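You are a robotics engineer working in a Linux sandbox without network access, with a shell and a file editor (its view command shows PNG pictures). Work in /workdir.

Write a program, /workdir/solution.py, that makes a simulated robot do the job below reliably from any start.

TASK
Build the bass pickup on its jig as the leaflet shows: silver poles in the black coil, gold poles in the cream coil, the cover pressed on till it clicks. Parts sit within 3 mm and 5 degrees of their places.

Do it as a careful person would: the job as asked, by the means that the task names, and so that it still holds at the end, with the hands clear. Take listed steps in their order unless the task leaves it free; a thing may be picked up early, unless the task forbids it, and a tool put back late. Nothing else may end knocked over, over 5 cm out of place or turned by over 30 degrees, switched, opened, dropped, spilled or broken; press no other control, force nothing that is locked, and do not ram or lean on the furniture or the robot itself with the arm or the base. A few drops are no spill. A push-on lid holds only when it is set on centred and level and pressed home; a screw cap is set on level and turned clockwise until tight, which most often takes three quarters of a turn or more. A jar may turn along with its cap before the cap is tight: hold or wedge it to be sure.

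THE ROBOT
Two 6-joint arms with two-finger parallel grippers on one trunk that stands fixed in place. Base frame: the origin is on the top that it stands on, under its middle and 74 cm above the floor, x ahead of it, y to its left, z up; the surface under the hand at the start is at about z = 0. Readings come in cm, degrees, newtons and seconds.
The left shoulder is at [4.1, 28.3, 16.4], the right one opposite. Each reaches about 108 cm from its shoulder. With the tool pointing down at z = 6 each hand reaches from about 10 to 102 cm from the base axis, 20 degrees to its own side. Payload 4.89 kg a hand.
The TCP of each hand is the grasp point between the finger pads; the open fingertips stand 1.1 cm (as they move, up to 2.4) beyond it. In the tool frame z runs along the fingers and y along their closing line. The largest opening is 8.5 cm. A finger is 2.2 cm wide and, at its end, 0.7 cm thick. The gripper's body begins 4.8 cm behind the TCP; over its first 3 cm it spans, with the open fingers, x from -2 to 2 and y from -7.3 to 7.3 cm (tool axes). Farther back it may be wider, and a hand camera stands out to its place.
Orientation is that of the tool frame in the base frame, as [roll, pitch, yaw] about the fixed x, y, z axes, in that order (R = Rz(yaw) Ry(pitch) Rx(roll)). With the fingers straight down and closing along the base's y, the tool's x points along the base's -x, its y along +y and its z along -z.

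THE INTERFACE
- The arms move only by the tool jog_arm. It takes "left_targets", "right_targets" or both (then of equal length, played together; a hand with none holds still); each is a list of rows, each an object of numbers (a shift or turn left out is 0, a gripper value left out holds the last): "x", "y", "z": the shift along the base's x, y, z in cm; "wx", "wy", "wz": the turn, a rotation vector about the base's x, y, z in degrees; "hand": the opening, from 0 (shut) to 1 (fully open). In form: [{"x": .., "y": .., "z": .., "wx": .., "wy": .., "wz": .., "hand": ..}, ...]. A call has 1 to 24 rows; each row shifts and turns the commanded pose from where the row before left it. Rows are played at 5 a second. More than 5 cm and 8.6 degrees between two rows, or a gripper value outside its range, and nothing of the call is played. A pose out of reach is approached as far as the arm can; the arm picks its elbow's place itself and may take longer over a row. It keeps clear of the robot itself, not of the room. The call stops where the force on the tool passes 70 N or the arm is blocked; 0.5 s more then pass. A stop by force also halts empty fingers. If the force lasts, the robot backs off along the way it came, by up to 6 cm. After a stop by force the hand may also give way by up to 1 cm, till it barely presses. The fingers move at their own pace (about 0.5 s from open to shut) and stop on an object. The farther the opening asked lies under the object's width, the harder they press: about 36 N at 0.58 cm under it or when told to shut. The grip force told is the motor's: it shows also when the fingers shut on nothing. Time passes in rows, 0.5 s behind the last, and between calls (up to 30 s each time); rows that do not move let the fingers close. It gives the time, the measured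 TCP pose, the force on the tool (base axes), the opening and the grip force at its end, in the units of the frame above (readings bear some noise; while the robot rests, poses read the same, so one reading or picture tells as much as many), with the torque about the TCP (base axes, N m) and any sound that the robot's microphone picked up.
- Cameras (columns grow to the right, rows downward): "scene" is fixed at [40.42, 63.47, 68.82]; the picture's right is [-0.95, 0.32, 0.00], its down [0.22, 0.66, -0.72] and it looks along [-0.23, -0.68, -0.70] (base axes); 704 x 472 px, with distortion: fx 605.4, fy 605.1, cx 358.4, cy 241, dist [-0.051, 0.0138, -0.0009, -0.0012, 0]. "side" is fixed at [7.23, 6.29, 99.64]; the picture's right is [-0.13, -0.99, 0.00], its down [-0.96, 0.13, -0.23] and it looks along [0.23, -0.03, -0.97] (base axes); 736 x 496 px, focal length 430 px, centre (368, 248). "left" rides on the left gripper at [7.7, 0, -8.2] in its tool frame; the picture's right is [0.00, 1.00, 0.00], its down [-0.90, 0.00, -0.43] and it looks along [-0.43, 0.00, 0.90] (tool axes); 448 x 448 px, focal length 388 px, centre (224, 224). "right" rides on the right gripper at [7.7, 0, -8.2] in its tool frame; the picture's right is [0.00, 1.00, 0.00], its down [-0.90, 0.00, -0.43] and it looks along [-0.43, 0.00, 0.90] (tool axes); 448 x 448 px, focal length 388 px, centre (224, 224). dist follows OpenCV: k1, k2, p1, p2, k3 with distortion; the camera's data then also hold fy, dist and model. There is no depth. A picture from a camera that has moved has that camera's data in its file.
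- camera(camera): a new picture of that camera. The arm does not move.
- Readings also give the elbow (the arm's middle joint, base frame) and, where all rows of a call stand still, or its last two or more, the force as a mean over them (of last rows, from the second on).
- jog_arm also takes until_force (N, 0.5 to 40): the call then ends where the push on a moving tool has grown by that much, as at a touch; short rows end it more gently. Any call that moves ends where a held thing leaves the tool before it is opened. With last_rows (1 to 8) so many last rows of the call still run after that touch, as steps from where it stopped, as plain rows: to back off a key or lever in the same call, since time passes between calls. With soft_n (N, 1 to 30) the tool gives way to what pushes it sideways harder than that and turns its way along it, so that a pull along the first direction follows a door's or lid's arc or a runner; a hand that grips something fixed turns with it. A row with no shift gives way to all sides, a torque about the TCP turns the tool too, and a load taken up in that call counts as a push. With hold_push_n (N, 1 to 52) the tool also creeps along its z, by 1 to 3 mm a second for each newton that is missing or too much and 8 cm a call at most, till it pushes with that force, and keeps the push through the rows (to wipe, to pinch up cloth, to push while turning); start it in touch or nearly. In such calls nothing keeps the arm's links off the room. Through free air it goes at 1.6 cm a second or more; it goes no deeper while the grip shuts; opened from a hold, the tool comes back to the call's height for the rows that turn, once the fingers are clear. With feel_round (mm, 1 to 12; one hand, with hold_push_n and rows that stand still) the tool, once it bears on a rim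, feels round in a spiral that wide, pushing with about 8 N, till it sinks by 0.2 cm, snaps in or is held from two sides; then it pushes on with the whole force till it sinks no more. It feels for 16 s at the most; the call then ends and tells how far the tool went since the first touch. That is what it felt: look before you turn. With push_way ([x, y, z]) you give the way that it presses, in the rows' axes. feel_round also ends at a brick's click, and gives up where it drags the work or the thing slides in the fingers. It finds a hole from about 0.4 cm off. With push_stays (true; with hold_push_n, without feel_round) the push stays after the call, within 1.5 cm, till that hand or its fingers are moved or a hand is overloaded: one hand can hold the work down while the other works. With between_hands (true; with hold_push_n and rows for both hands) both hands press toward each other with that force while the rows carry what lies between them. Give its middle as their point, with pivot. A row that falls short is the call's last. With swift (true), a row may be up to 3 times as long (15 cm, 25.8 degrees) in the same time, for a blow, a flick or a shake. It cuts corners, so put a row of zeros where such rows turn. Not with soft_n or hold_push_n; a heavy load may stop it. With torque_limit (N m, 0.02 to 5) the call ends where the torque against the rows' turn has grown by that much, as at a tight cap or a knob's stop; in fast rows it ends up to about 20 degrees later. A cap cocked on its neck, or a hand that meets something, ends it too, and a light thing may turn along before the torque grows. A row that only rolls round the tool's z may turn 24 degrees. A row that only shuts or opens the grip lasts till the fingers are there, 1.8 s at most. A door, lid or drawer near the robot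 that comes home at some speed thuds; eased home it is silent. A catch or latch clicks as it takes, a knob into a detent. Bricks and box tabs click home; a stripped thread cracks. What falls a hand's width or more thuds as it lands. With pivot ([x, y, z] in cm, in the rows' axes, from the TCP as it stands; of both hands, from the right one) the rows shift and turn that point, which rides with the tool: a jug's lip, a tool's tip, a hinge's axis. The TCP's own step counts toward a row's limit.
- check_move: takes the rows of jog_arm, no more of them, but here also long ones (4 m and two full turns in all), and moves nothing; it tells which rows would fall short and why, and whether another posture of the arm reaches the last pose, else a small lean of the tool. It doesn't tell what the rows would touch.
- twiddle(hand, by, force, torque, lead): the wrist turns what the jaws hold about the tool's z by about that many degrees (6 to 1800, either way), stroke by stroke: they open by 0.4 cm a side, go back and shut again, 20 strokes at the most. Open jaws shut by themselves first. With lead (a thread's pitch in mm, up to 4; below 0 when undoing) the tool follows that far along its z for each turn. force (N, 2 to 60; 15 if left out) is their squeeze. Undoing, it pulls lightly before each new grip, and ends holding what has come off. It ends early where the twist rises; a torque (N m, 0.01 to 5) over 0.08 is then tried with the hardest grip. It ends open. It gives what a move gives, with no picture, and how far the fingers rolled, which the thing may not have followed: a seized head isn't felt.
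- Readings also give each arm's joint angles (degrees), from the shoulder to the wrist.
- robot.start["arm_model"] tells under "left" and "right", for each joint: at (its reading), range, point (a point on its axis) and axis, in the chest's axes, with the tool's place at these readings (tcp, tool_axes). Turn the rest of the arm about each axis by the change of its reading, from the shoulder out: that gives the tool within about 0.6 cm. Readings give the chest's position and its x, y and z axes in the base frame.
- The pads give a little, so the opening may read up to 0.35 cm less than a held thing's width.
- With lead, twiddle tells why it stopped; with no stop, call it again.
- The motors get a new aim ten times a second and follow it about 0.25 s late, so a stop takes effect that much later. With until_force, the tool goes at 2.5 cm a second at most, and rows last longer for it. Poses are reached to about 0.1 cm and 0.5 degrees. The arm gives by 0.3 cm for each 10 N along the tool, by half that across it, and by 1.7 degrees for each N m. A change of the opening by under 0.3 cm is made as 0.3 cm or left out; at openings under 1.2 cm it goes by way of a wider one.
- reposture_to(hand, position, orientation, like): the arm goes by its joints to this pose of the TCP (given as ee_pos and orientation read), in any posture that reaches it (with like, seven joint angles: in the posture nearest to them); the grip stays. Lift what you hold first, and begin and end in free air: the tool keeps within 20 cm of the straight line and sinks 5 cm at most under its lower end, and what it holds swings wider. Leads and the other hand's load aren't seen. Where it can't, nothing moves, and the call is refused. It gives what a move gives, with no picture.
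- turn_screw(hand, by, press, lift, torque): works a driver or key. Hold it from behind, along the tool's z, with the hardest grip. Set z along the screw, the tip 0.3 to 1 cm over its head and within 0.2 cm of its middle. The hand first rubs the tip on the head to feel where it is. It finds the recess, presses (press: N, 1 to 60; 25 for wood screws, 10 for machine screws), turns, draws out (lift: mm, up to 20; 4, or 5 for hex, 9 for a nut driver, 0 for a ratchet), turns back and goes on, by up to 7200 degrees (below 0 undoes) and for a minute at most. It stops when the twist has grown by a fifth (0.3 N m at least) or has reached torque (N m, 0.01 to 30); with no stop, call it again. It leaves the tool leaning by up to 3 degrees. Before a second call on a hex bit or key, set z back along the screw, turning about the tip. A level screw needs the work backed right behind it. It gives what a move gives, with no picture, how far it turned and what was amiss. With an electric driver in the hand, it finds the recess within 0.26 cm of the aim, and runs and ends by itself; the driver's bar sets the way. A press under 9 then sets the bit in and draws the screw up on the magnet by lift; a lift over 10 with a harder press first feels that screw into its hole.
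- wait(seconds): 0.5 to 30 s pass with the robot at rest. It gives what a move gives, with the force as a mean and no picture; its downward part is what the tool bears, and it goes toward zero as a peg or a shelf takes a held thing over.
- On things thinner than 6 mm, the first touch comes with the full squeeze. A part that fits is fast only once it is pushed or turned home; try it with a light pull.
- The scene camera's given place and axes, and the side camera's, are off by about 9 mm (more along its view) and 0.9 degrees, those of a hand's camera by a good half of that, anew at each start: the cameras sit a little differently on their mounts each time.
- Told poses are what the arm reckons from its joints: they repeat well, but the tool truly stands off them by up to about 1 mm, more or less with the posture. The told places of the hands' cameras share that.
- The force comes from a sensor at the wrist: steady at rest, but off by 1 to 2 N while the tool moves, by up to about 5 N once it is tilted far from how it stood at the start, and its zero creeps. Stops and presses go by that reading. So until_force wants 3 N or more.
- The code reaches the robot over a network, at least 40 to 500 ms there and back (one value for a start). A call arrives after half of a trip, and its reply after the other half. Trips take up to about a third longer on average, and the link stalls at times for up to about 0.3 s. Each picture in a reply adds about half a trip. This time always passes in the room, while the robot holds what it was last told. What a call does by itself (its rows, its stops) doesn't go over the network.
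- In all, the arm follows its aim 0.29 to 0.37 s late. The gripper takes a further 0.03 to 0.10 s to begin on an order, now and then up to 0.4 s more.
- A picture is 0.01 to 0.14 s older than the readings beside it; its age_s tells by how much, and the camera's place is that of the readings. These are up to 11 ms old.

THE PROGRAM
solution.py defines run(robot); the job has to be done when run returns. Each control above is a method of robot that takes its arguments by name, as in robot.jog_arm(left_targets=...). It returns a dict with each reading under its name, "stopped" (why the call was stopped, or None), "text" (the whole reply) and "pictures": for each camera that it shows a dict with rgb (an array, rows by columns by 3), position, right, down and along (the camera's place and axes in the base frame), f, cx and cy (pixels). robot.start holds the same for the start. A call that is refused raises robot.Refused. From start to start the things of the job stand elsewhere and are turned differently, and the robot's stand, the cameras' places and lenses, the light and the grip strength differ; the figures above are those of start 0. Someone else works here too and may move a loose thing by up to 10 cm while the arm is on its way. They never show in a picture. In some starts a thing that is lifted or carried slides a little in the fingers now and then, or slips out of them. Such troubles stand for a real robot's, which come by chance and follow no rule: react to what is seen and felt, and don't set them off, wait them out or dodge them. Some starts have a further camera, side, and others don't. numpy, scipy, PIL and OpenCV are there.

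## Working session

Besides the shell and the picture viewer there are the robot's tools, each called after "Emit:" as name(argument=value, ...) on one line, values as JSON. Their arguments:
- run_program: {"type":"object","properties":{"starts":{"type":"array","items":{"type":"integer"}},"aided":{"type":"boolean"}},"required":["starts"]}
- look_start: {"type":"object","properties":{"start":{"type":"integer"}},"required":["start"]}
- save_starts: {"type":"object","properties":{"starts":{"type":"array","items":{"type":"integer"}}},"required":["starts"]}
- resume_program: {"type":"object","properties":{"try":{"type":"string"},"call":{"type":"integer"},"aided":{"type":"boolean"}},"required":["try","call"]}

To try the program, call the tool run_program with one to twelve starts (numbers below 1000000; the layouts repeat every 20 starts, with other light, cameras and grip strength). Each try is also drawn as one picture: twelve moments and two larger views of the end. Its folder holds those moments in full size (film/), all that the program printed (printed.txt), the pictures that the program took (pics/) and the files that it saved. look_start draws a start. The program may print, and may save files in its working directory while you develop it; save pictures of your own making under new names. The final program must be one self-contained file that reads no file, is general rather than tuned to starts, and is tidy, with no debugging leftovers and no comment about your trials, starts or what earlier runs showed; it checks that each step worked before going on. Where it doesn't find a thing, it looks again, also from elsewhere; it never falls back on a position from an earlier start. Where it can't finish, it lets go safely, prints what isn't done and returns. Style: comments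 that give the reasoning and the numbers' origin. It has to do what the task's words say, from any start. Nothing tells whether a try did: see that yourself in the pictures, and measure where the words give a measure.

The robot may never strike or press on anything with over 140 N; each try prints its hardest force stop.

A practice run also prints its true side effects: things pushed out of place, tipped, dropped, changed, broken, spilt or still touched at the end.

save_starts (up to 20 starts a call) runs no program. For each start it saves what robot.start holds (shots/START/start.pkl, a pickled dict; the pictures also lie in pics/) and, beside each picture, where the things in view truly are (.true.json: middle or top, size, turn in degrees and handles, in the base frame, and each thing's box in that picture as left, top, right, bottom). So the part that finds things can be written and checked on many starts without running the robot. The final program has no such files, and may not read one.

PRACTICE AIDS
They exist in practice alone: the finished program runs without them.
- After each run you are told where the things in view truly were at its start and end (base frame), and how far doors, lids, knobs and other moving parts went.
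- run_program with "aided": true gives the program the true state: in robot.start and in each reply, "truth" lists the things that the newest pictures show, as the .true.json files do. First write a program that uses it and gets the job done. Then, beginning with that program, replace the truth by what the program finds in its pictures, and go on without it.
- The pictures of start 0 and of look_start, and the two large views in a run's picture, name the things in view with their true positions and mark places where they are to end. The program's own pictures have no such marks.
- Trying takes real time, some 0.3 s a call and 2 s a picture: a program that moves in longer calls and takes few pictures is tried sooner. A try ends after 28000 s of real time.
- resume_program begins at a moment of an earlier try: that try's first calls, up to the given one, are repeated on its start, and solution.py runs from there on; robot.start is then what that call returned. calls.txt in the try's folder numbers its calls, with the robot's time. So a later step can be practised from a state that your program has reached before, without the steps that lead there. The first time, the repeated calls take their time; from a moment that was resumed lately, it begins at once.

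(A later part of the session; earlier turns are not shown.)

```bash
cd /workdir; wc -l src/*; cat src/a_head.py src/b_shapes.py
```

```text
   73 src/a_head.py
  209 src/b_shapes.py
  177 src/c_vision.py
  306 src/d_search.py
  224 src/e_hand.py
  186 src/f_bench.py
  217 src/g_handling.py
  259 src/h_job.py
 1651 total
"""Builds the bass pickup on its jig: plate, magnet, two coils, eight poles, cover.

Everything is found with the two hand cameras. Each part has a small edge model that is fitted to
the pictures: on the bench before it is gripped, in the fingers just over its seat, and once more
after it is let go. Lengths are in cm, angles in degrees, poses are 4 x 4 matrices.
"""
import collections
import functools
import itertools

import cv2
import numpy as np
from scipy import fft, ndimage, stats
from scipy.spatial.transform import Rotation

UP = np.array([0.0, 0.0, 1.0])
SIGNS = (1, -1)


# ---------------------------------------------------------------- poses

def pose(x=0.0, y=0.0, z=0.0, yaw=0.0, pitch=0.0, roll=0.0):
    T = np.eye(4)
    T[:3, :3] = Rotation.from_euler("ZYX", [yaw, pitch, roll], degrees=True).as_matrix()
    T[:3, 3] = x, y, z
    return T


def nudge(step):
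    """The pose made of a shift and a rotation vector (radians)."""
    T = np.eye(4)
    T[:3, :3] = Rotation.from_rotvec(step[3:]).as_matrix()
    T[:3, 3] = step[:3]
    return T


def step_of(T):
    return np.r_[T[:3, 3], Rotation.from_matrix(T[:3, :3]).as_rotvec()]


def inv(T):
    return np.linalg.inv(T)


def carry(T, points):
    return np.asarray(points) @ T[:3, :3].T + T[:3, 3]


def shifted(T, shift):
    return pose(*shift) @ T


def raised(T, dz):
    return pose(z=dz) @ T


def yaw_of(T):
    return np.degrees(np.arctan2(T[1, 0], T[0, 0]))


def tilt_of(T):
    return np.degrees(np.arccos(np.clip(T[2, 2], -1, 1)))


def wrap(angle, period=360.0):
    return (angle + period / 2) % period - period / 2


def apart(A, B):
    """Distance of two poses in the plane of the bench."""
    return np.linalg.norm(A[:2, 3] - B[:2, 3])


# ---------------------------------------------------------------- the things' shapes
# An edge is sampled as rows of 12 numbers: a point, the edge's direction there, and the normals
# of the two faces that meet in it. It can be seen where one of these faces looks at the camera.

def line(a, b, face1, face2, spacing=0.25):
    a, b = np.array(a, float), np.array(b, float)
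    length = np.linalg.norm(b - a)
    n = max(1, round(length / spacing))
    points = a + (np.arange(n)[:, None] + 0.5) / n * (b - a)
    return np.c_[points, np.tile(np.r_[(b - a) / length, face1, face2], (n, 1))]


def arc(centre, radius, n, start=0, end=360, face=UP, wall=True):
    """A level arc at the rim of a top or bottom face; without a wall, the rim of a hole or a mark."""
    angle = np.radians(start + (end - start) * (np.arange(n) + 0.5) / n)
    out = np.c_[np.cos(angle), np.sin(angle), np.zeros(n)]
    faces = np.tile(face, (n, 1))
    return np.c_[centre + radius * out, np.cross(UP, out), faces, out if wall else faces]


def outline(half_x, half_y, z, corner, at=(0, 0), face=UP, spacing=0.25):
    """A level rectangle with round corners, at the rim of a top or bottom face."""
    x, y = at
    edges = []
    for s in SIGNS:
        a, b = half_x - corner, half_y - corner
        edges.append(line([x - a, y + s * half_y, z], [x + a, y + s * half_y, z], face, [0, s, 0], spacing))
        edges.append(line([x + s * half_x, y - b, z], [x + s * half_x, y + b, z], face, [s, 0, 0], spacing))
    if corner > 0.5:
        for k, (sx, sy) in enumerate([(1, 1), (-1, 1), (-1, -1), (1, -1)]):
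            edges.append(arc([x + sx * a, y + sy * b, z], corner, 6, 90 * k, 90 * k + 90, face))
    return np.vstack(edges)


def box(half_x, half_y, z0, z1, at=(0, 0)):
    return np.array([[at[0] - half_x, at[1] - half_y, z0], [at[0] + half_x, at[1] + half_y, z1]])


def drum(radius, height):
    return [box(radius * x, radius * y, 0, height) for x, y in [(1, 0.44), (0.9, 0.7), (0.7, 0.9), (0.44, 1)]]


def grid(xs, ys, z):
    return np.array([[x, y, z] for x in xs for y in ys], float)


def skin(boxes, spacing):
    """Points all over the boxes' faces."""
    points = []
    for solid in boxes:
        axes = [np.linspace(low, high, int((high - low) / spacing) + 2) for low, high in solid.T]
        cloud = np.array(list(itertools.product(*axes)))
        points.append(cloud[((cloud == solid[0]) | (cloud == solid[1])).any(1)])
    return np.vstack(points)


class Shape:
    """A thing's solid boxes, edges, round posts (x, y, z0, z1, radius) and colour spots.

    Its origin is the middle of its underside and x is its long way.
    """

    def __init__(self, boxes, edges=(), posts=(), spots=None):
        self.boxes, self.edges = boxes, np.vstack([np.zeros((0, 12)), *edges])
        self.posts, self.spots = posts, spots
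        self.size = np.ptp(np.vstack(boxes), axis=0)

    def skin(self):
        return skin(self.boxes, 0.5)

    def edges_from(self, eye):
        """The edges that face the eye, with the posts' outlines, which depend on where the eye is."""
        edges = [self.edges]
        for x, y, z0, z1, radius in self.posts:
            toward = np.array([eye[0] - x, eye[1] - y, 0.0])
            distance = np.linalg.norm(toward) + 1e-9
            toward /= distance
            k = min(radius / distance, 1.0)
            for s in SIGNS:
                p = [x, y, 0] + radius * (k * toward + s * np.sqrt(1 - k * k) * np.cross(UP, toward))
                edges.append(line(p + z0 * UP, p + z1 * UP, toward, toward, 0.15))
        edges = np.vstack(edges)
        sight = eye - edges[:, :3]
        sight /= np.linalg.norm(sight, axis=1, keepdims=True)
        return edges[np.maximum((sight * edges[:, 6:9]).sum(1), (sight * edges[:, 9:]).sum(1)) > 0.15]


# Edges were measured by fitting these models to close views from all round, heights of seats by touch.
HOLES_X = (-2.85, -0.95, 0.95, 2.85)  # pole holes along a coil
ROW_Y = 1.2                           # the coils' axes beside the plate's
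JIG_TOP, JIG_PIN_TOP = 2.4, 3.35
PLATE_TOP, RAIL_TOP, PLATE_PIN_TOP = 0.15, 0.75, 1.45
POLE_WIDTH = 0.95
REST_TOP = 1.0                        # of the block that the magnet comes on
CORNERS = list(itertools.product(SIGNS, SIGNS))

JIG = Shape(
    [box(7.5, 3.8, 0, 0.9), box(6.4, 2.0, 0, 2.3)] + [box(0.2, 0.2, 0, JIG_PIN_TOP, (5.7 * s, 0)) for s in SIGNS],
    # The upper block's rim is rounded, and shows 1 mm under its top.
    [outline(7.5, 3.8, 0.88, 0.3), outline(7.5, 3.8, 0.03, 0.3, face=-UP), outline(6.39, 1.99, 2.3, 0.2)]
    + [arc([6.6 * s, 2.9 * t, 0.98], 0.34, 12, wall=False) for s, t in CORNERS],
    posts=[(5.7 * s, 0, JIG_TOP, JIG_PIN_TOP - 0.3, 0.21) for s in SIGNS],
    spots=grid((-4, -2, 0, 2, 4), (-1, 1), JIG_TOP))

PLATE = Shape(
    [box(5.05, 2.75, 0, PLATE_TOP), box(6.3, 0.75, 0, PLATE_TOP)]
    + [box(3.6, 0.17, 0, RAIL_TOP, (0, 2.08 * s)) for s in SIGNS]
    + [box(0.16, 0.16, 0, PLATE_PIN_TOP, (4.0 * s, ROW_Y * t)) for s, t in CORNERS],
    [line([-4.75, 2.75 * s, PLATE_TOP], [4.75, 2.75 * s, PLATE_TOP], UP, UP) for s in SIGNS]
    + [line([5.05 * s, 0.95 * t, PLATE_TOP], [5.05 * s, 2.45 * t, PLATE_TOP], UP, UP, 0.2) for s, t in CORNERS]
    + [line([5.2 * s, 0.78 * t, PLATE_TOP], [6.05 * s, 0.64 * t, PLATE_TOP], UP, UP, 0.2) for s, t in CORNERS]
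    + [line([6.3 * s, -0.35, PLATE_TOP], [6.3 * s, 0.35, PLATE_TOP], UP, UP, 0.15) for s in SIGNS]
    + [arc([5.7 * s, 0, PLATE_TOP], 0.23, 12, wall=False) for s in SIGNS]
    + [outline(3.6, 0.17, RAIL_TOP - 0.01, 0.05, (0, 2.08 * s), spacing=0.35) for s in SIGNS],
    posts=[(4.0 * s, ROW_Y * t, 0.3, PLATE_PIN_TOP - 0.2, 0.17) for s, t in CORNERS],
    spots=grid((-4.6, -2.7, -1, 0, 1, 2.7, 4.6), (-0.3, 0.3), PLATE_TOP))

MAGNET = Shape(
    [box(3.2, 0.6, 0, 0.6)],
    [outline(3.18, 0.58, 0.58, 0.1, spacing=0.15), outline(3.18, 0.58, 0.02, 0.1, face=-UP)],
    spots=grid(np.linspace(-2.7, 2.7, 9), (-0.25, 0.25), 0.6))

COIL = Shape(
    [box(3.9, 1.13, 0, 1.3), box(4.35, 0.8, 0, 1.3), box(4.58, 0.3, 0, 1.3)],
    [outline(4.6, 1.15, 1.3, 0.92), outline(4.6, 1.15, 0, 0.92, face=-UP, spacing=0.5)]
    + [arc([x, 0, 1.3], 0.48, 16, wall=False) for x in HOLES_X]
    + [arc([4.0 * s, 0, 1.3], 0.19, 8, wall=False) for s in SIGNS],
    spots=grid((-3.6, -1.9, 0, 1.9, 3.6), (-0.65, 0.65), 1.3))

POLE = Shape(
    [box(0.42, 0.42, 0, 2.2)],
    [arc([0, 0, 2.17], 0.45, 24), arc([0, 0, 0.04], 0.46, 20, face=-UP)],
    posts=[(0, 0, 0.15, 2.05, 0.47)],
    spots=grid((-0.18, 0, 0.18), (-0.18, 0, 0.18), 2.2))

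# From close by, the two rims of a pole's chamfer show apart.
POLE_FACE = Shape(POLE.boxes, [arc([0, 0, 2.2], 0.395, 24), arc([0, 0, 0], 0.43, 20, face=-UP)])
POLE_OUTLINE = Shape(POLE.boxes, [arc([0, 0, 2.12], 0.47, 24), arc([0, 0, 0], 0.43, 20, face=-UP)])

COVER = Shape(
    [box(4.92, 2.69, 0, 2.15)],
    [outline(4.9, 2.67, 2.13, 0.36), outline(4.92, 2.69, 0, 0.36, face=-UP, spacing=0.5)]
    + [arc([x, ROW_Y * s, 2.15], 0.525, 12, wall=False) for x in HOLES_X for s in SIGNS],
    spots=grid((-4, -1.9, 0, 1.9, 4), (-2.1, 0, 2.1), 2.15))

# Things that only have to be kept clear of: the poles' rack and the wooden rests.
RACK = Shape(
    [box(6.7, 3.6, 0, 1.3)],
    [outline(6.7, 3.6, 1.28, 0.2)]
    + [arc([x, 2.1 * s, 1.3], 0.51, 12, wall=False) for x in (-5.1, -1.7, 1.7, 5.1) for s in SIGNS])

PLATE_REST = Shape(
    [box(0.3, 1.8, 0, 1.4, (3.0 * s, 0)) for s in SIGNS] + [box(3.0, 0.8, 0, 0.3)],
    [outline(0.3, 1.8, 1.35, 0.05, (3.0 * s, 0), spacing=0.2) for s in SIGNS])

MAGNET_REST = Shape([box(2.5, 1.3, 0, REST_TOP)])

# The camera mast at the robot's origin: its round foot, a block, the bracket over that, and the column.
MAST = Shape(drum(5.0, 4.2) + [box(3.5, 3.5, 0, 8.4), box(9.3, 2.7, 8.4, 10.7, (-2, 0)), box(9.0, 2.5, 10, 60, (-7, 0))])
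ARM_BASE = Shape(drum(7.5, 22))


def tip_reach(gap):
    """How far the fingertips stand beyond the TCP: they swing on 5.7 cm links.

    Fitted to touches on the bench; gives the stated 1.1 cm when open and 2.4 cm when shut.
    """
    return np.sqrt(5.71 ** 2 - (gap / 2 - 0.55) ** 2) - 3.25


def finger_boxes(gap):
    """Pads, finger backs and links in the tool frame, as the hand camera shows them."""
    g, tip = gap / 2, tip_reach(gap)
    sections = [(1.15, 0.0, 0.8, 0.0, 4.0), (1.15, 0.0, 1.5, 1.0, 4.0), (2.0, -0.3, 3.3, 3.3, 9.0)]
    return [box(half_x, (outer - inner) / 2, tip - back, tip - front, (0, s * (g + (outer + inner) / 2)))
            for half_x, inner, outer, front, back in sections for s in SIGNS]


def corners_of(solid):
    return np.array(list(itertools.product(*solid.T)))


def hidden(points, eye, solids):
    """Which points a box hides from the eye. `solids` lists (pose, boxes)."""
    result = np.zeros(len(points), bool)
    for T, boxes in solids:
        back = inv(T)
        start = carry(back, points)
        ray = carry(back, eye) - start + 1e-9
        for low, high in boxes:
            # Shrunk a little, so that a box doesn't hide its own edges.
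            t0, t1 = (low + 0.06 - start) / ray, (high - 0.06 - start) / ray
            enter, leave = np.minimum(t0, t1).max(1), np.maximum(t0, t1).min(1)
            result |= (enter < leave) & (leave > 0) & (enter < 1)
    return result


def distance_to(points, solids):
    """The least distance from any of the points to any box; below 0 inside one."""
    least = np.inf
    for T, boxes in solids:
        local = carry(inv(T), points)
        for low, high in boxes:
            out = np.maximum(low - local, local - high)
            least = min(least, (np.linalg.norm(np.maximum(out, 0), axis=1) + np.minimum(out.max(1), 0)).min())
    return least
```

```bash
cd /workdir; cat src/c_vision.py src/d_search.py
```

```text
# ---------------------------------------------------------------- pictures and model fitting

class Lens:
    """One hand camera: its told place on the tool, how far it truly sits off that, and its colour cast."""

    def __init__(self, picture, tool):
        told = np.eye(4)
        told[:3, :3] = Rotation.from_matrix(np.c_[picture["right"], picture["down"], picture["along"]]).as_matrix()
        told[:3, 3] = picture["position"]
        self.told, self.error = inv(tool) @ told, np.eye(4)
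        self.balance = np.ones(3)


class View:
    """One hand camera picture, with the tool's pose and the fingers' opening at that moment."""

    def __init__(self, picture, lens, tool, gap):
        self.lens, self.tool, self.gap = lens, tool, gap
        self.focal = picture["f"]
        self.centre = np.array([picture["cx"], picture["cy"]]) - 0.5  # pixel middles are whole numbers
        self.image = cv2.GaussianBlur(np.asarray(picture["rgb"], np.float32), (0, 0), 0.7)
        self.size = np.array(self.image.shape[1::-1])
        # Most of a picture is plain, so its median step over 1 px is the grain; an edge must top it.
        grain = np.median(np.linalg.norm(np.diff(self.image, axis=1), axis=2))
        self.faint = max(2.5, 2.0 * grain)

    @property
    def camera(self):
        # Reckoned from the tool, so that picture and fingers share the arm's error of about 1 mm.
        return self.tool @ self.lens.told @ self.lens.error

    @property
    def fingers(self):
        return self.tool, finger_boxes(self.gap)

    def project(self, points):
        local = carry(inv(self.camera), points)
        return local[..., :2] / np.maximum(local[..., 2:], 1.0) * self.focal + self.centre

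    def inside(self, pixels, margin=3):
        return ((pixels > margin) & (pixels < self.size - 1 - margin)).all(-1)

    def sample(self, pixels, image=None):
        pixels = pixels.astype(np.float32)
        return cv2.remap(self.image if image is None else image, pixels[..., 0], pixels[..., 1],
                         cv2.INTER_CUBIC, borderMode=cv2.BORDER_REPLICATE)

    def shows(self, points, solids=()):
        return self.inside(self.project(points)) & ~hidden(points, self.camera[:3, 3], [self.fingers, *solids])

    def clear_of_fingers(self):
        mask = np.ones(self.image.shape[:2], np.float32)
        for solid in finger_boxes(self.gap):
            pixels = self.project(carry(self.tool, corners_of(solid)))
            cv2.fillConvexPoly(mask, cv2.convexHull(pixels.round().astype(np.int32)), 0)
        return cv2.erode(mask, np.ones((9, 9)))


def find_edges(view, shape, T, solids, reach):
    """Looks for the picture's edge within `reach` pixels across each visible edge of the model.

    Returns the model points, their normals in the picture, how far off the edge lies along the
    normal, and whether there was one.
    """
    edges = shape.edges_from(carry(inv(T), view.camera[:3, 3]))
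    edges = edges[view.shows(carry(T, edges[:, :3]), [(T, shape.boxes), *solids])]
    if not len(edges):
        return edges[:, :3], np.zeros((0, 2)), np.zeros(0), np.zeros(0, bool)
    pixels = view.project(carry(T, edges[:, :3]))
    along = view.project(carry(T, edges[:, :3] + 0.01 * edges[:, 3:6])) - pixels
    along /= np.linalg.norm(along, axis=1, keepdims=True) + 1e-12
    normal = along[:, ::-1] * [-1, 1]

    offsets = np.arange(-reach - 1, reach + 1.25, 0.5)
    across = pixels[:, None] + offsets[:, None] * normal[:, None]
    profile = sum(view.sample(across + k * along[:, None]) for k in (-1, 0, 1)) / 3
    strength = np.linalg.norm(profile[:, 2:] - profile[:, :-2], axis=2)
    before, middle, after = strength[:, :-2], strength[:, 1:-1], strength[:, 2:]
    offsets = offsets[2:-2]
    # An edge stands out from the slope of mere shading. Its worth is capped, so that a strong
    # foreign edge doesn't outvote a clear one in the right place.
    peak = (middle >= before) & (middle > after) & (middle > strength.min(1, keepdims=True) + view.faint)
    worth = peak * np.minimum(middle / (4 * view.faint), 1)
    rows = np.arange(len(edges))

    expected, spread = np.zeros(len(edges)), 0.6 * reach
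    if reach > 3:
        # Far from home, all points first vote for one common shift in the picture.
        votes = ndimage.gaussian_filter1d(worth, 1.5 + reach / 8, axis=1)
        steps = np.arange(-reach, reach + 0.5, 1.0)
        shifts = grid(steps, steps, 0)[:, :2]
        shifts = shifts[np.linalg.norm(shifts, axis=1) <= reach]
        columns = np.round((shifts @ normal.T + reach) * 2).astype(int)
        expected, spread = normal @ shifts[votes[rows, columns].sum(1).argmax()], 1.5 + reach / 4
    worth = worth * np.exp(-0.5 * ((offsets - expected[:, None]) / spread) ** 2)
    best = worth.argmax(1)
    a, b, c = before[rows, best], middle[rows, best], after[rows, best]
    off = offsets[best] + 0.25 * (a - c) / np.minimum(a - 2 * b + c, -1e-6)
    return edges[:, :3], normal, off, worth[rows, best] > 0.02


# Leeway of a fit about its first guess (cm along, then radians about the thing's x, y, z).
FLAT = np.array([2.0, 2.0, 0.002, 1e-4, 1e-4, 0.2])    # lying flat at a known height
LEVEL = np.array([2.0, 2.0, 1.0, 1e-4, 1e-4, 0.2])     # level, at any height
FREE = np.array([2.0, 2.0, 2.0, 0.5, 0.5, 0.3])
JIG_LEEWAY = np.array([2.0, 2.0, 0.05, 0.003, 0.003, 0.2])  # on the bench, as well as the arm knows that
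MOUNT_LEEWAY = np.array([1.0, 1.0, 1.0, 0.02, 0.02, 0.02])  # twice the stated 5 mm and 0.5 degrees


def fit(shape, guess, views, leeway, solids=(), reach=10, lens=None):
    """Moves the model until its edges lie on the pictures'; with `lens`, finds its mount as well.

    Returns the pose and the share of the visible edges that are then found within a pixel.
    """
    T = guess
    stiffness = 1 / np.r_[leeway, MOUNT_LEEWAY if lens else []] ** 2
    for span in [r for r in (24, 16, 10, 6, 4) if r <= reach] + [3, 2, 2]:
        slopes, misses = [], []
        for view in views:
            points, normal, off, found = find_edges(view, shape, T, solids, span)
            points, normal = points[found], normal[found]
            relative = inv(view.camera) @ T
            local = carry(relative, points)
            # How far the edge moves along its normal (px) for each cm that the point moves.
            slope = np.c_[normal, -(normal * local[:, :2]).sum(1) / local[:, 2]] * view.focal / local[:, 2:]
            own = slope @ relative[:3, :3]
            slopes.append(np.c_[own, np.cross(points, own), -slope, -np.cross(local, slope)])
            misses.append(off[found])
        slopes, misses = np.vstack(slopes)[:, :len(stiffness)], np.concatenate(misses)
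        if len(misses) < 8:
            return guess, 0.0
        strayed = np.r_[step_of(inv(guess) @ T), step_of(lens.error) if lens else []]
        step = np.zeros(len(stiffness))
        for scale in (2 * span, span, span / 2, span / 4, span / 4, span / 4):
            # Cauchy weights shed wrong edges. Neighbours share their error, hence the low 0.3.
            weight = 0.3 / (1 + ((misses - slopes @ step) / scale) ** 2)
            step = np.linalg.solve(slopes.T @ (slopes * weight[:, None]) + np.diag(stiffness),
                                   slopes.T @ (weight * misses) - stiffness * strayed)
        T = T @ nudge(step[:6])
        if lens:
            lens.error = lens.error @ nudge(step[6:])
    return T, agreement(shape, T, views, solids)


def fit_close(shape, guess, views, leeway, solids=(), reach=10):
    """Like fit, for pictures from close by, where the light decides which of a pole's edges show."""
    models = (POLE_FACE, POLE_OUTLINE) if shape is POLE else (shape,)
    return max((fit(model, guess, views, leeway, solids, reach) for model in models), key=lambda result: result[1])


def agreement(shape, T, views, solids=()):
    """The share of the visible edges that are found within a pixel.

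    The tool's told pose errs with the arm's posture, so pictures taken from different places
    differ by up to 3 pixels: among several, each may be shifted as a whole.
    """
    hits = []
    for view in views:
        _, normal, off, found = find_edges(view, shape, T, solids, 2 if len(views) == 1 else 4)
        shift = np.zeros(2)
        for scale in (4, 1, 0.5) if len(views) > 1 else ():
            weighted = normal.T * found / (1 + ((off - normal @ shift) / scale) ** 2)
            shift = np.linalg.solve(weighted @ normal + 0.5 * np.eye(2), weighted @ off)
        hits.append(found & (abs(off - normal @ shift) < 1.0))
    hits = np.concatenate(hits)
    # A few stray points at a picture's border prove nothing.
    return hits.sum() / max(len(hits), 0.3 * len(shape.edges))


def colour_at(points, views, solids=()):
    """The median colour of those of the points that the views show, with the cast taken out."""
    colours = [view.sample(view.project(points)[None])[0][view.shows(points, solids)] * view.lens.balance
               for view in views]
    colours = np.vstack(colours)
    return np.median(colours, axis=0) if len(colours) else np.full(3, np.nan)


# ---------------------------------------------------------------- searching the bench

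CELL = 0.1  # cm per pixel of a map; about what a survey picture resolves


def around(T, reach):
    """The area (x from, x to, y from, y to) within this reach of a pose."""
    return T[0, 3] - reach, T[0, 3] + reach, T[1, 3] - reach, T[1, 3] + reach


def bench_map(views, height, area):
    """The views, redrawn as seen from straight above on the plane at this height.

    Returns each cell's place, edge (a complex number: clearness, and twice the direction) and
    colour. Where views overlap, the steepest and nearest counts most.
    """
    x0, x1, y0, y1 = area
    xs, ys = np.meshgrid(np.arange(x0, x1, CELL), np.arange(y0, y1, CELL), indexing="ij")
    cells = np.dstack([xs, ys, np.full(xs.shape, height)])
    edges, colours, total = np.zeros(xs.shape, complex), np.zeros(cells.shape), np.full(xs.shape, 1e-9)
    for view in views:
        pixels = view.project(cells)
        sight = view.camera[:3, 3] - cells
        distance = np.linalg.norm(sight, axis=2)
        weight = view.inside(pixels) * (view.sample(pixels, view.clear_of_fingers()) > 0.9)
        weight = weight * (sight[..., 2] / distance) ** 6 * (30 / distance) ** 2
        image = view.sample(pixels)
        slope = cv2.Sobel(image, cv2.CV_32F, 0, 1) / 8 + 1j * cv2.Sobel(image, cv2.CV_32F, 1, 0) / 8
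        doubled = (slope ** 2).sum(2)
        edges += weight * doubled / (abs(doubled) + (1.5 * view.faint) ** 2)
        colours += weight[..., None] * image * view.lens.balance
        total += weight
    return cells, edges / total, np.maximum(colours / total[..., None], 0.01)


def peaks(scores, width, enough):
    """The cells that score enough, and more than any other in a square of this width; best first."""
    cells = np.argwhere((scores == ndimage.maximum_filter(scores, int(width / CELL))) & (scores > enough))
    return sorted(map(tuple, cells), key=lambda at: -scores[at])


def proposals(shape, views, area, lie):
    """Poses in the area for the shape lying like this, best first: its upper edges are matched at every turn."""
    rim = shape.edges_from(carry(inv(lie), 100 * UP))
    rim = np.c_[carry(lie, rim[:, :3]), rim[:, 3:6] @ lie[:3, :3].T]
    level = np.sort(rim[:, 2])[len(rim) // 2]
    rim = rim[abs(rim[:, 2] - level) < 0.5]
    cells, edges, _ = bench_map(views, level, area)
    length = np.linalg.norm(rim[:, :2], axis=1).max()
    size = [fft.next_fast_len(n + int((length + 1) / CELL)) for n in edges.shape]
    blur = 0.6 + length / 8  # covers the 2 degrees by which the nearest turn can be off
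    spectrum = fft.fft2(ndimage.gaussian_filter(edges, blur).astype(np.complex64), size)
    best, best_yaw = np.full(edges.shape, -np.inf), np.zeros(edges.shape)
    for yaw in [0] if length < 0.5 else range(0, 180, 4):
        along = carry(pose(yaw=yaw), rim[:, 3:6])
        at = np.round(carry(pose(yaw=yaw), rim[:, :3])[:, :2] / CELL).astype(int)
        kernel = np.zeros(size, np.complex64)
        np.add.at(kernel, tuple(at.T), -(along[:, 0] + 1j * along[:, 1]) ** 2 * blur / len(rim))
        score = fft.ifft2(spectrum * fft.fft2(kernel).conj()).real[:edges.shape[0], :edges.shape[1]]
        best_yaw[score > best] = yaw
        best = np.maximum(best, score)
    # True places score 0.35 and more, plain bench under 0.1.
    return [pose(*cells[at][:2], 0, best_yaw[at]) @ lie for at in peaks(best, 1.0, 0.15)]


def largest_patch(mask, least_area):
    labels, count = ndimage.label(ndimage.binary_opening(mask, iterations=2))
    areas = np.bincount(labels.ravel(), minlength=2)[1:] * CELL ** 2
    return labels == areas.argmax() + 1 if areas.max() > least_area else None


def saturation(colour):
    return 1 - colour.min(-1) / colour.max(-1)


class Thing:
    def __init__(self, name, shape, T):
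        self.name, self.shape, self.pose = name, shape, T
        self.seen_close, self.tries = False, 0
        self.views = []  # of a thing that lies askew, the pictures that together give its pose

    @property
    def solid(self):
        return self.pose, self.shape.boxes

    @property
    def outside(self):
        return carry(self.pose, self.shape.skin)

    @property
    def middle(self):
        return self.pose @ pose(z=self.shape.size[2] / 2)

    @property
    def lying(self):
        return tilt_of(self.pose) > 35

    def covers(self, T, margin):
        """Whether the pose lies on this thing, as seen from above."""
        point = carry(inv(self.pose), T[:3, 3])[:2]
        return any(((low[:2] - margin < point) & (point < high[:2] + margin)).all()
                   for low, high in self.shape.boxes if low[2] < 1)


def find_jig(view, area):
    """The jig's pose as this one picture shows it, or None."""
    fits = [fit(JIG, T, [view], FREE, reach=24) for T in proposals(JIG, [view], area, pose())[:3]]
    T, quality = max(fits, key=lambda result: result[1], default=(None, 0))
    return pose(*T[:3, 3], yaw_of(T)) if quality > 0.65 else None


def find_mount(lens, views, jig):
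    """Finds how the camera sits from its views all round the jig. Returns the jig's pose and the agreement.

    A camera that sits off its told place shows the jig off by as much, in a direction that turns with the hand.
    That gives a first guess of the jig's place and the camera's shift, which the edges then refine.
    """
    lens.error = np.eye(4)
    seen = [(view.camera[:3, :3], T) for view in views if (T := find_jig(view, around(jig, 12))) is not None]
    if len(seen) > 2:
        slopes = np.vstack([np.c_[np.eye(3, 2), -axes] for axes, _ in seen])
        x, y, *shift = np.linalg.lstsq(slopes, np.concatenate([T[:3, 3] for _, T in seen]), rcond=None)[0]
        jig, lens.error = pose(x, y, 0, yaw_of(seen[0][1])), pose(*shift)
    for reach in 24, 16:
        jig, quality = fit(JIG, jig, views, JIG_LEEWAY, reach=reach, lens=lens)
    return jig, quality


def find_leaflet(views, area):
    """The leaflet's board, by the foot of its white paper. Its drawings look like the parts."""
    cells, _, colours = bench_map(views, 0.0, area)
    # Most bright cells are the bench's pale wood, and paper is bluer than that by 0.3.
    bright, warmth = colours.min(2) > 0.6, np.log(colours[..., 0] / colours[..., 2])
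    paper = largest_patch(bright & (warmth < np.median(warmth[bright]) - 0.18) & (cells[..., 0] > 35), 30)
    if paper is None:
        return None
    columns = np.flatnonzero(paper.any(0))[::3]
    foot = cells[paper.argmax(0)[columns], columns]
    slope, offset = stats.siegelslopes(foot[:, 0], foot[:, 1])
    middle, half = (foot[0, 1] + foot[-1, 1]) / 2, (foot[-1, 1] - foot[0, 1]) / 2 + 5
    # The board is 27 cm high and leans back by 0.7 cm for each cm up: a flight of steps.
    steps = [box(12 - 0.35 * z, half, z, z + 3, (11.5 + 0.35 * z, 0)) for z in range(0, 27, 3)]
    return Thing("leaflet", Shape(steps), pose(offset + slope * middle, middle, 0, -np.degrees(np.arctan(slope))))


def name_by_colour(shape, T, views, solids=()):
    """What an upright thing of this shape is, or None where its colour shows it to be something else.

    Colours count in units of the jig's green.
    """
    if shape in (RACK, PLATE_REST):
        return "rack" if shape is RACK else "plate rest"
    if shape is POLE:
        # Seen from straight above, a top glares white; so the yellowest view decides.
        tops = np.array([colour_at(carry(T, shape.spots), [view], solids) for view in views])
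        tops = tops[tops[:, 0] > (0.5 if len(views) > 1 else 0.15)]  # from close by it may mirror the dark hand
        if not len(tops):
            return None
        # From close by, silver stays under 0.2 and gold over 1.0; the bench's wood lies between.
        warmth = np.log(tops[:, 0] / tops[:, 2]).max()
        return "gold pole" if warmth > 0.7 else "silver pole" if warmth < 0.35 or len(views) > 1 else None
    colour = colour_at(carry(T, shape.spots), views, solids)
    red, green, blue = colour
    if shape is COVER:
        return "cover" if red > 1.7 * max(green, blue) else None
    if shape is COIL:
        return "black coil" if colour.max() < 0.7 else "cream coil" if colour.min() > 0.7 else None
    if shape is MAGNET:
        return "magnet" if saturation(colour) < 0.25 and 0.25 < green < 1.1 else None
    return "plate"


# For each shape: the height it comes at, how many to look for, and the agreement that true ones reach.
SOUGHT = [(COVER, 0, 1, 0.7), (RACK, 0, 1, 0.75), (COIL, 0, 2, 0.68), (MAGNET, REST_TOP, 1, 0.7),
          (PLATE_REST, 0, 1, 0.75), (POLE, 0, 10, 0.6)]


def showing(views, T):
    return [view for view in views if view.inside(view.project(T[:3, 3]), margin=-30)]


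def find_upright(views, area, known):
    """The things that stand upright in the area, apart from those that are known already."""
    found = []
    for shape, height, most, enough in SOUGHT:
        count, tries = sum(thing.shape is shape for thing in known), 0
        for guess in proposals(shape, views, area, pose(z=height)) if count < most else []:
            # The plate may lie over one of the larger things, and the magnet lies over its rest.
            others = [thing for thing in known + found if shape is POLE or thing.shape not in (PLATE, MAGNET_REST)]
            seen_in = showing(views, guess)
            if not seen_in or any(thing.covers(guess, 1.1 if thing.shape is POLE else 0.55) for thing in others):
                continue
            solids = [thing.solid for thing in known + found if apart(thing.pose, guess) < 16]
            T, quality = fit(shape, guess, seen_in, FLAT if shape is POLE else LEVEL, solids, reach=4)
            # The arm knows the bench's height better than the pictures do.
            base = height if T[2, 3] > height / 2 else 0
            name = quality > enough and abs(T[2, 3] - base) < 0.4 and name_by_colour(shape, T, seen_in, solids)
            if name and tilt_of(T) < 2:
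                found.append(Thing(name, shape, raised(T, base - T[2, 3])))
                count += 1
            tries += 1
            if count == most or tries > most + 12:
                break
    return found


def find_bars(views, area, ground):
    """Poles that lie on their side on the ground of this height, clearest first.

    A lying pole mirrors its surroundings and has a streak of glare, so its edges mislead. But its
    tint differs from that on all four sides of it, in light as in shadow.
    """
    cells, _, colours = bench_map(views, ground + 0.65, area)  # between its axis and its top
    logs = cv2.GaussianBlur(np.log(colours + 0.03).astype(np.float32), (0, 0), 1.0)
    tints = logs - 0.85 * logs.mean(2, keepdims=True)
    sides = list(itertools.product((-0.6, 0, 0.6), (0.65, -0.65)))
    inside, outside = [(-0.9, 0), (0.9, 0)] + [(x, 0) for x, _ in sides], [(-1.3, 0), (1.3, 0)] + sides

    def tint_at(yaw, x, y):
        dx, dy, _ = carry(pose(yaw=yaw), [x, y, 0]) / CELL
        return cv2.warpAffine(tints, np.array([[1, 0, -dy], [0, 1, -dx]]), tints.shape[1::-1],
                              borderMode=cv2.BORDER_REPLICATE)

    best, best_yaw = np.zeros(tints.shape[:2]), np.zeros(tints.shape[:2])
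    for yaw in range(0, 180, 6):
        inner, outer = (np.array([tint_at(yaw, *spot) for spot in spots]) for spots in (inside, outside))
        steps = np.linalg.norm(inner - outer, axis=3)
        uneven = np.linalg.norm(inner - inner.mean(0), axis=3).max(0)
        # The weakest side tells whether it is a bar at all, the mean of all sides where its middle is.
        score = np.sqrt(np.maximum(steps.min(0) - uneven, 0) * steps.mean(0))
        best_yaw[score > best] = yaw
        best = np.maximum(best, score)
    found = []
    for i, j in peaks(best, 2.0, 0.12):  # the faintest is silver on the bench's wood, at 0.15 to 0.25
        red, green, blue = logs[i, j]
        # Silver is plain white and gold yellow; the bench's wood lies between them, 0.25 to 0.4 warm.
        silver = red - blue < 0.17 and abs(red - green) < 0.1 and green > -0.4
        gold = red - blue > 0.5 and 0.05 < red - green < 0.4 and green > -0.7
        # A thing's own edges can mimic a bar: one on top must be twice as clear, or whiter than the cream coil.
        if (silver or gold) and (ground < 0.1 or best[i, j] > 0.25 or red - blue < 0.03):
            T = pose(*cells[i, j, :2], ground + POLE_WIDTH / 2, best_yaw[i, j] + 90, roll=90) @ pose(z=-1.1)
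            found.append(Thing("silver pole" if silver else "gold pole", POLE, T))
    return found


def find_strayed_poles(views, area, known):
    """Poles that lie on their side, on the bench or on top of a thing, or that stand on top of one."""
    x0, x1, y0, y1 = area
    poles, solids = find_bars(views, area, 0), [thing.solid for thing in known]
    for thing in known:
        ground = thing.pose[2, 3] + thing.shape.boxes[0][1, 2]
        if thing.shape.size[0] < 5 or thing.shape.size[2] > 4 or thing.lying:
            continue
        if not (x0 < thing.pose[0, 3] < x1 and y0 < thing.pose[1, 3] < y1):
            continue
        patch = around(thing.pose, 8.5)
        on_top = find_bars(views, patch, ground)
        for guess in proposals(POLE, views, patch, pose(z=ground))[:12]:
            seen_in = showing(views, guess)
            T, quality = fit(POLE, guess, seen_in, FLAT, solids, reach=4) if len(seen_in) > 1 else (guess, 0)
            name = quality > 0.75 and name_by_colour(POLE, T, seen_in, solids)
            on_top += [Thing(name, POLE, T)] if name else []
        poles += [pole for pole in on_top if thing.covers(pole.middle, 0)]
    found = []
    for pole in poles:
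        if distance_to(carry(pole.pose, np.outer([0.4, 1.1, 1.8], UP)), solids) > 0.3:
            found.append(pole)
            solids.append(pole.solid)
    return found


def about_middle(shape, T):
    return pose(z=shape.size[2] / 2) @ T @ pose(z=-shape.size[2] / 2)


def find_askew(name, shape, views, area, known):
    """One of the larger parts, which may lean on something, lie on top of it, or lie on its side; or None."""
    solids = [thing.solid for thing in known]

    def rests(T, slack):
        """Whether it is on the bench or on a thing, and sunk into neither. The plate may hide what bears it."""
        points = carry(T, shape.skin)
        return -slack < min(points[:, 2].min(), distance_to(points, solids)) < slack + (2.2 if shape is PLATE else 0)

    def ranked(guesses):
        fits = [fit(shape, T, showing(views, T), FREE, solids)
                for T in guesses if rests(T, 1.5) and showing(views, T)]
        return sorted((result for result in fits if rests(result[0], 0.4)), key=lambda result: -result[1])

    _, width, height = shape.size
    lies = [pose()] + [pose(0, s * height / 2, width / 2, roll=90 * s) for s in {PLATE: (), COVER: SIGNS}.get(shape, (1,))]
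    # The things on the bench offer ledges up to the finished pickup's height.
    best = ranked([T for lie in lies for ledge in (0, 1.1, 2.3, 3.4, 4.5)
                   for T in proposals(shape, views, area, raised(lie, ledge))[:3]])[:3]
    tilts = [pose(pitch=12 * s) for s in SIGNS] + [pose(roll=18 * s) for s in SIGNS]
    best += ranked([T @ about_middle(shape, tilt) for T, _ in best for tilt in tilts])
    for T, quality in sorted(best, key=lambda result: -result[1]):
        if T[2, 2] < 0 and shape not in (PLATE, COVER):  # the others are alike above and below
            T = T @ about_middle(shape, pose(roll=180))
        thing = Thing(name, shape, T)
        thing.views = showing(views, T)
        note("askew", name, round(quality, 2), T[:3, 3].round(1), round(tilt_of(T)))
        if quality > 0.7 and (thing.lying or name_by_colour(shape, T, thing.views, solids) == name):
            return thing
    return None
```

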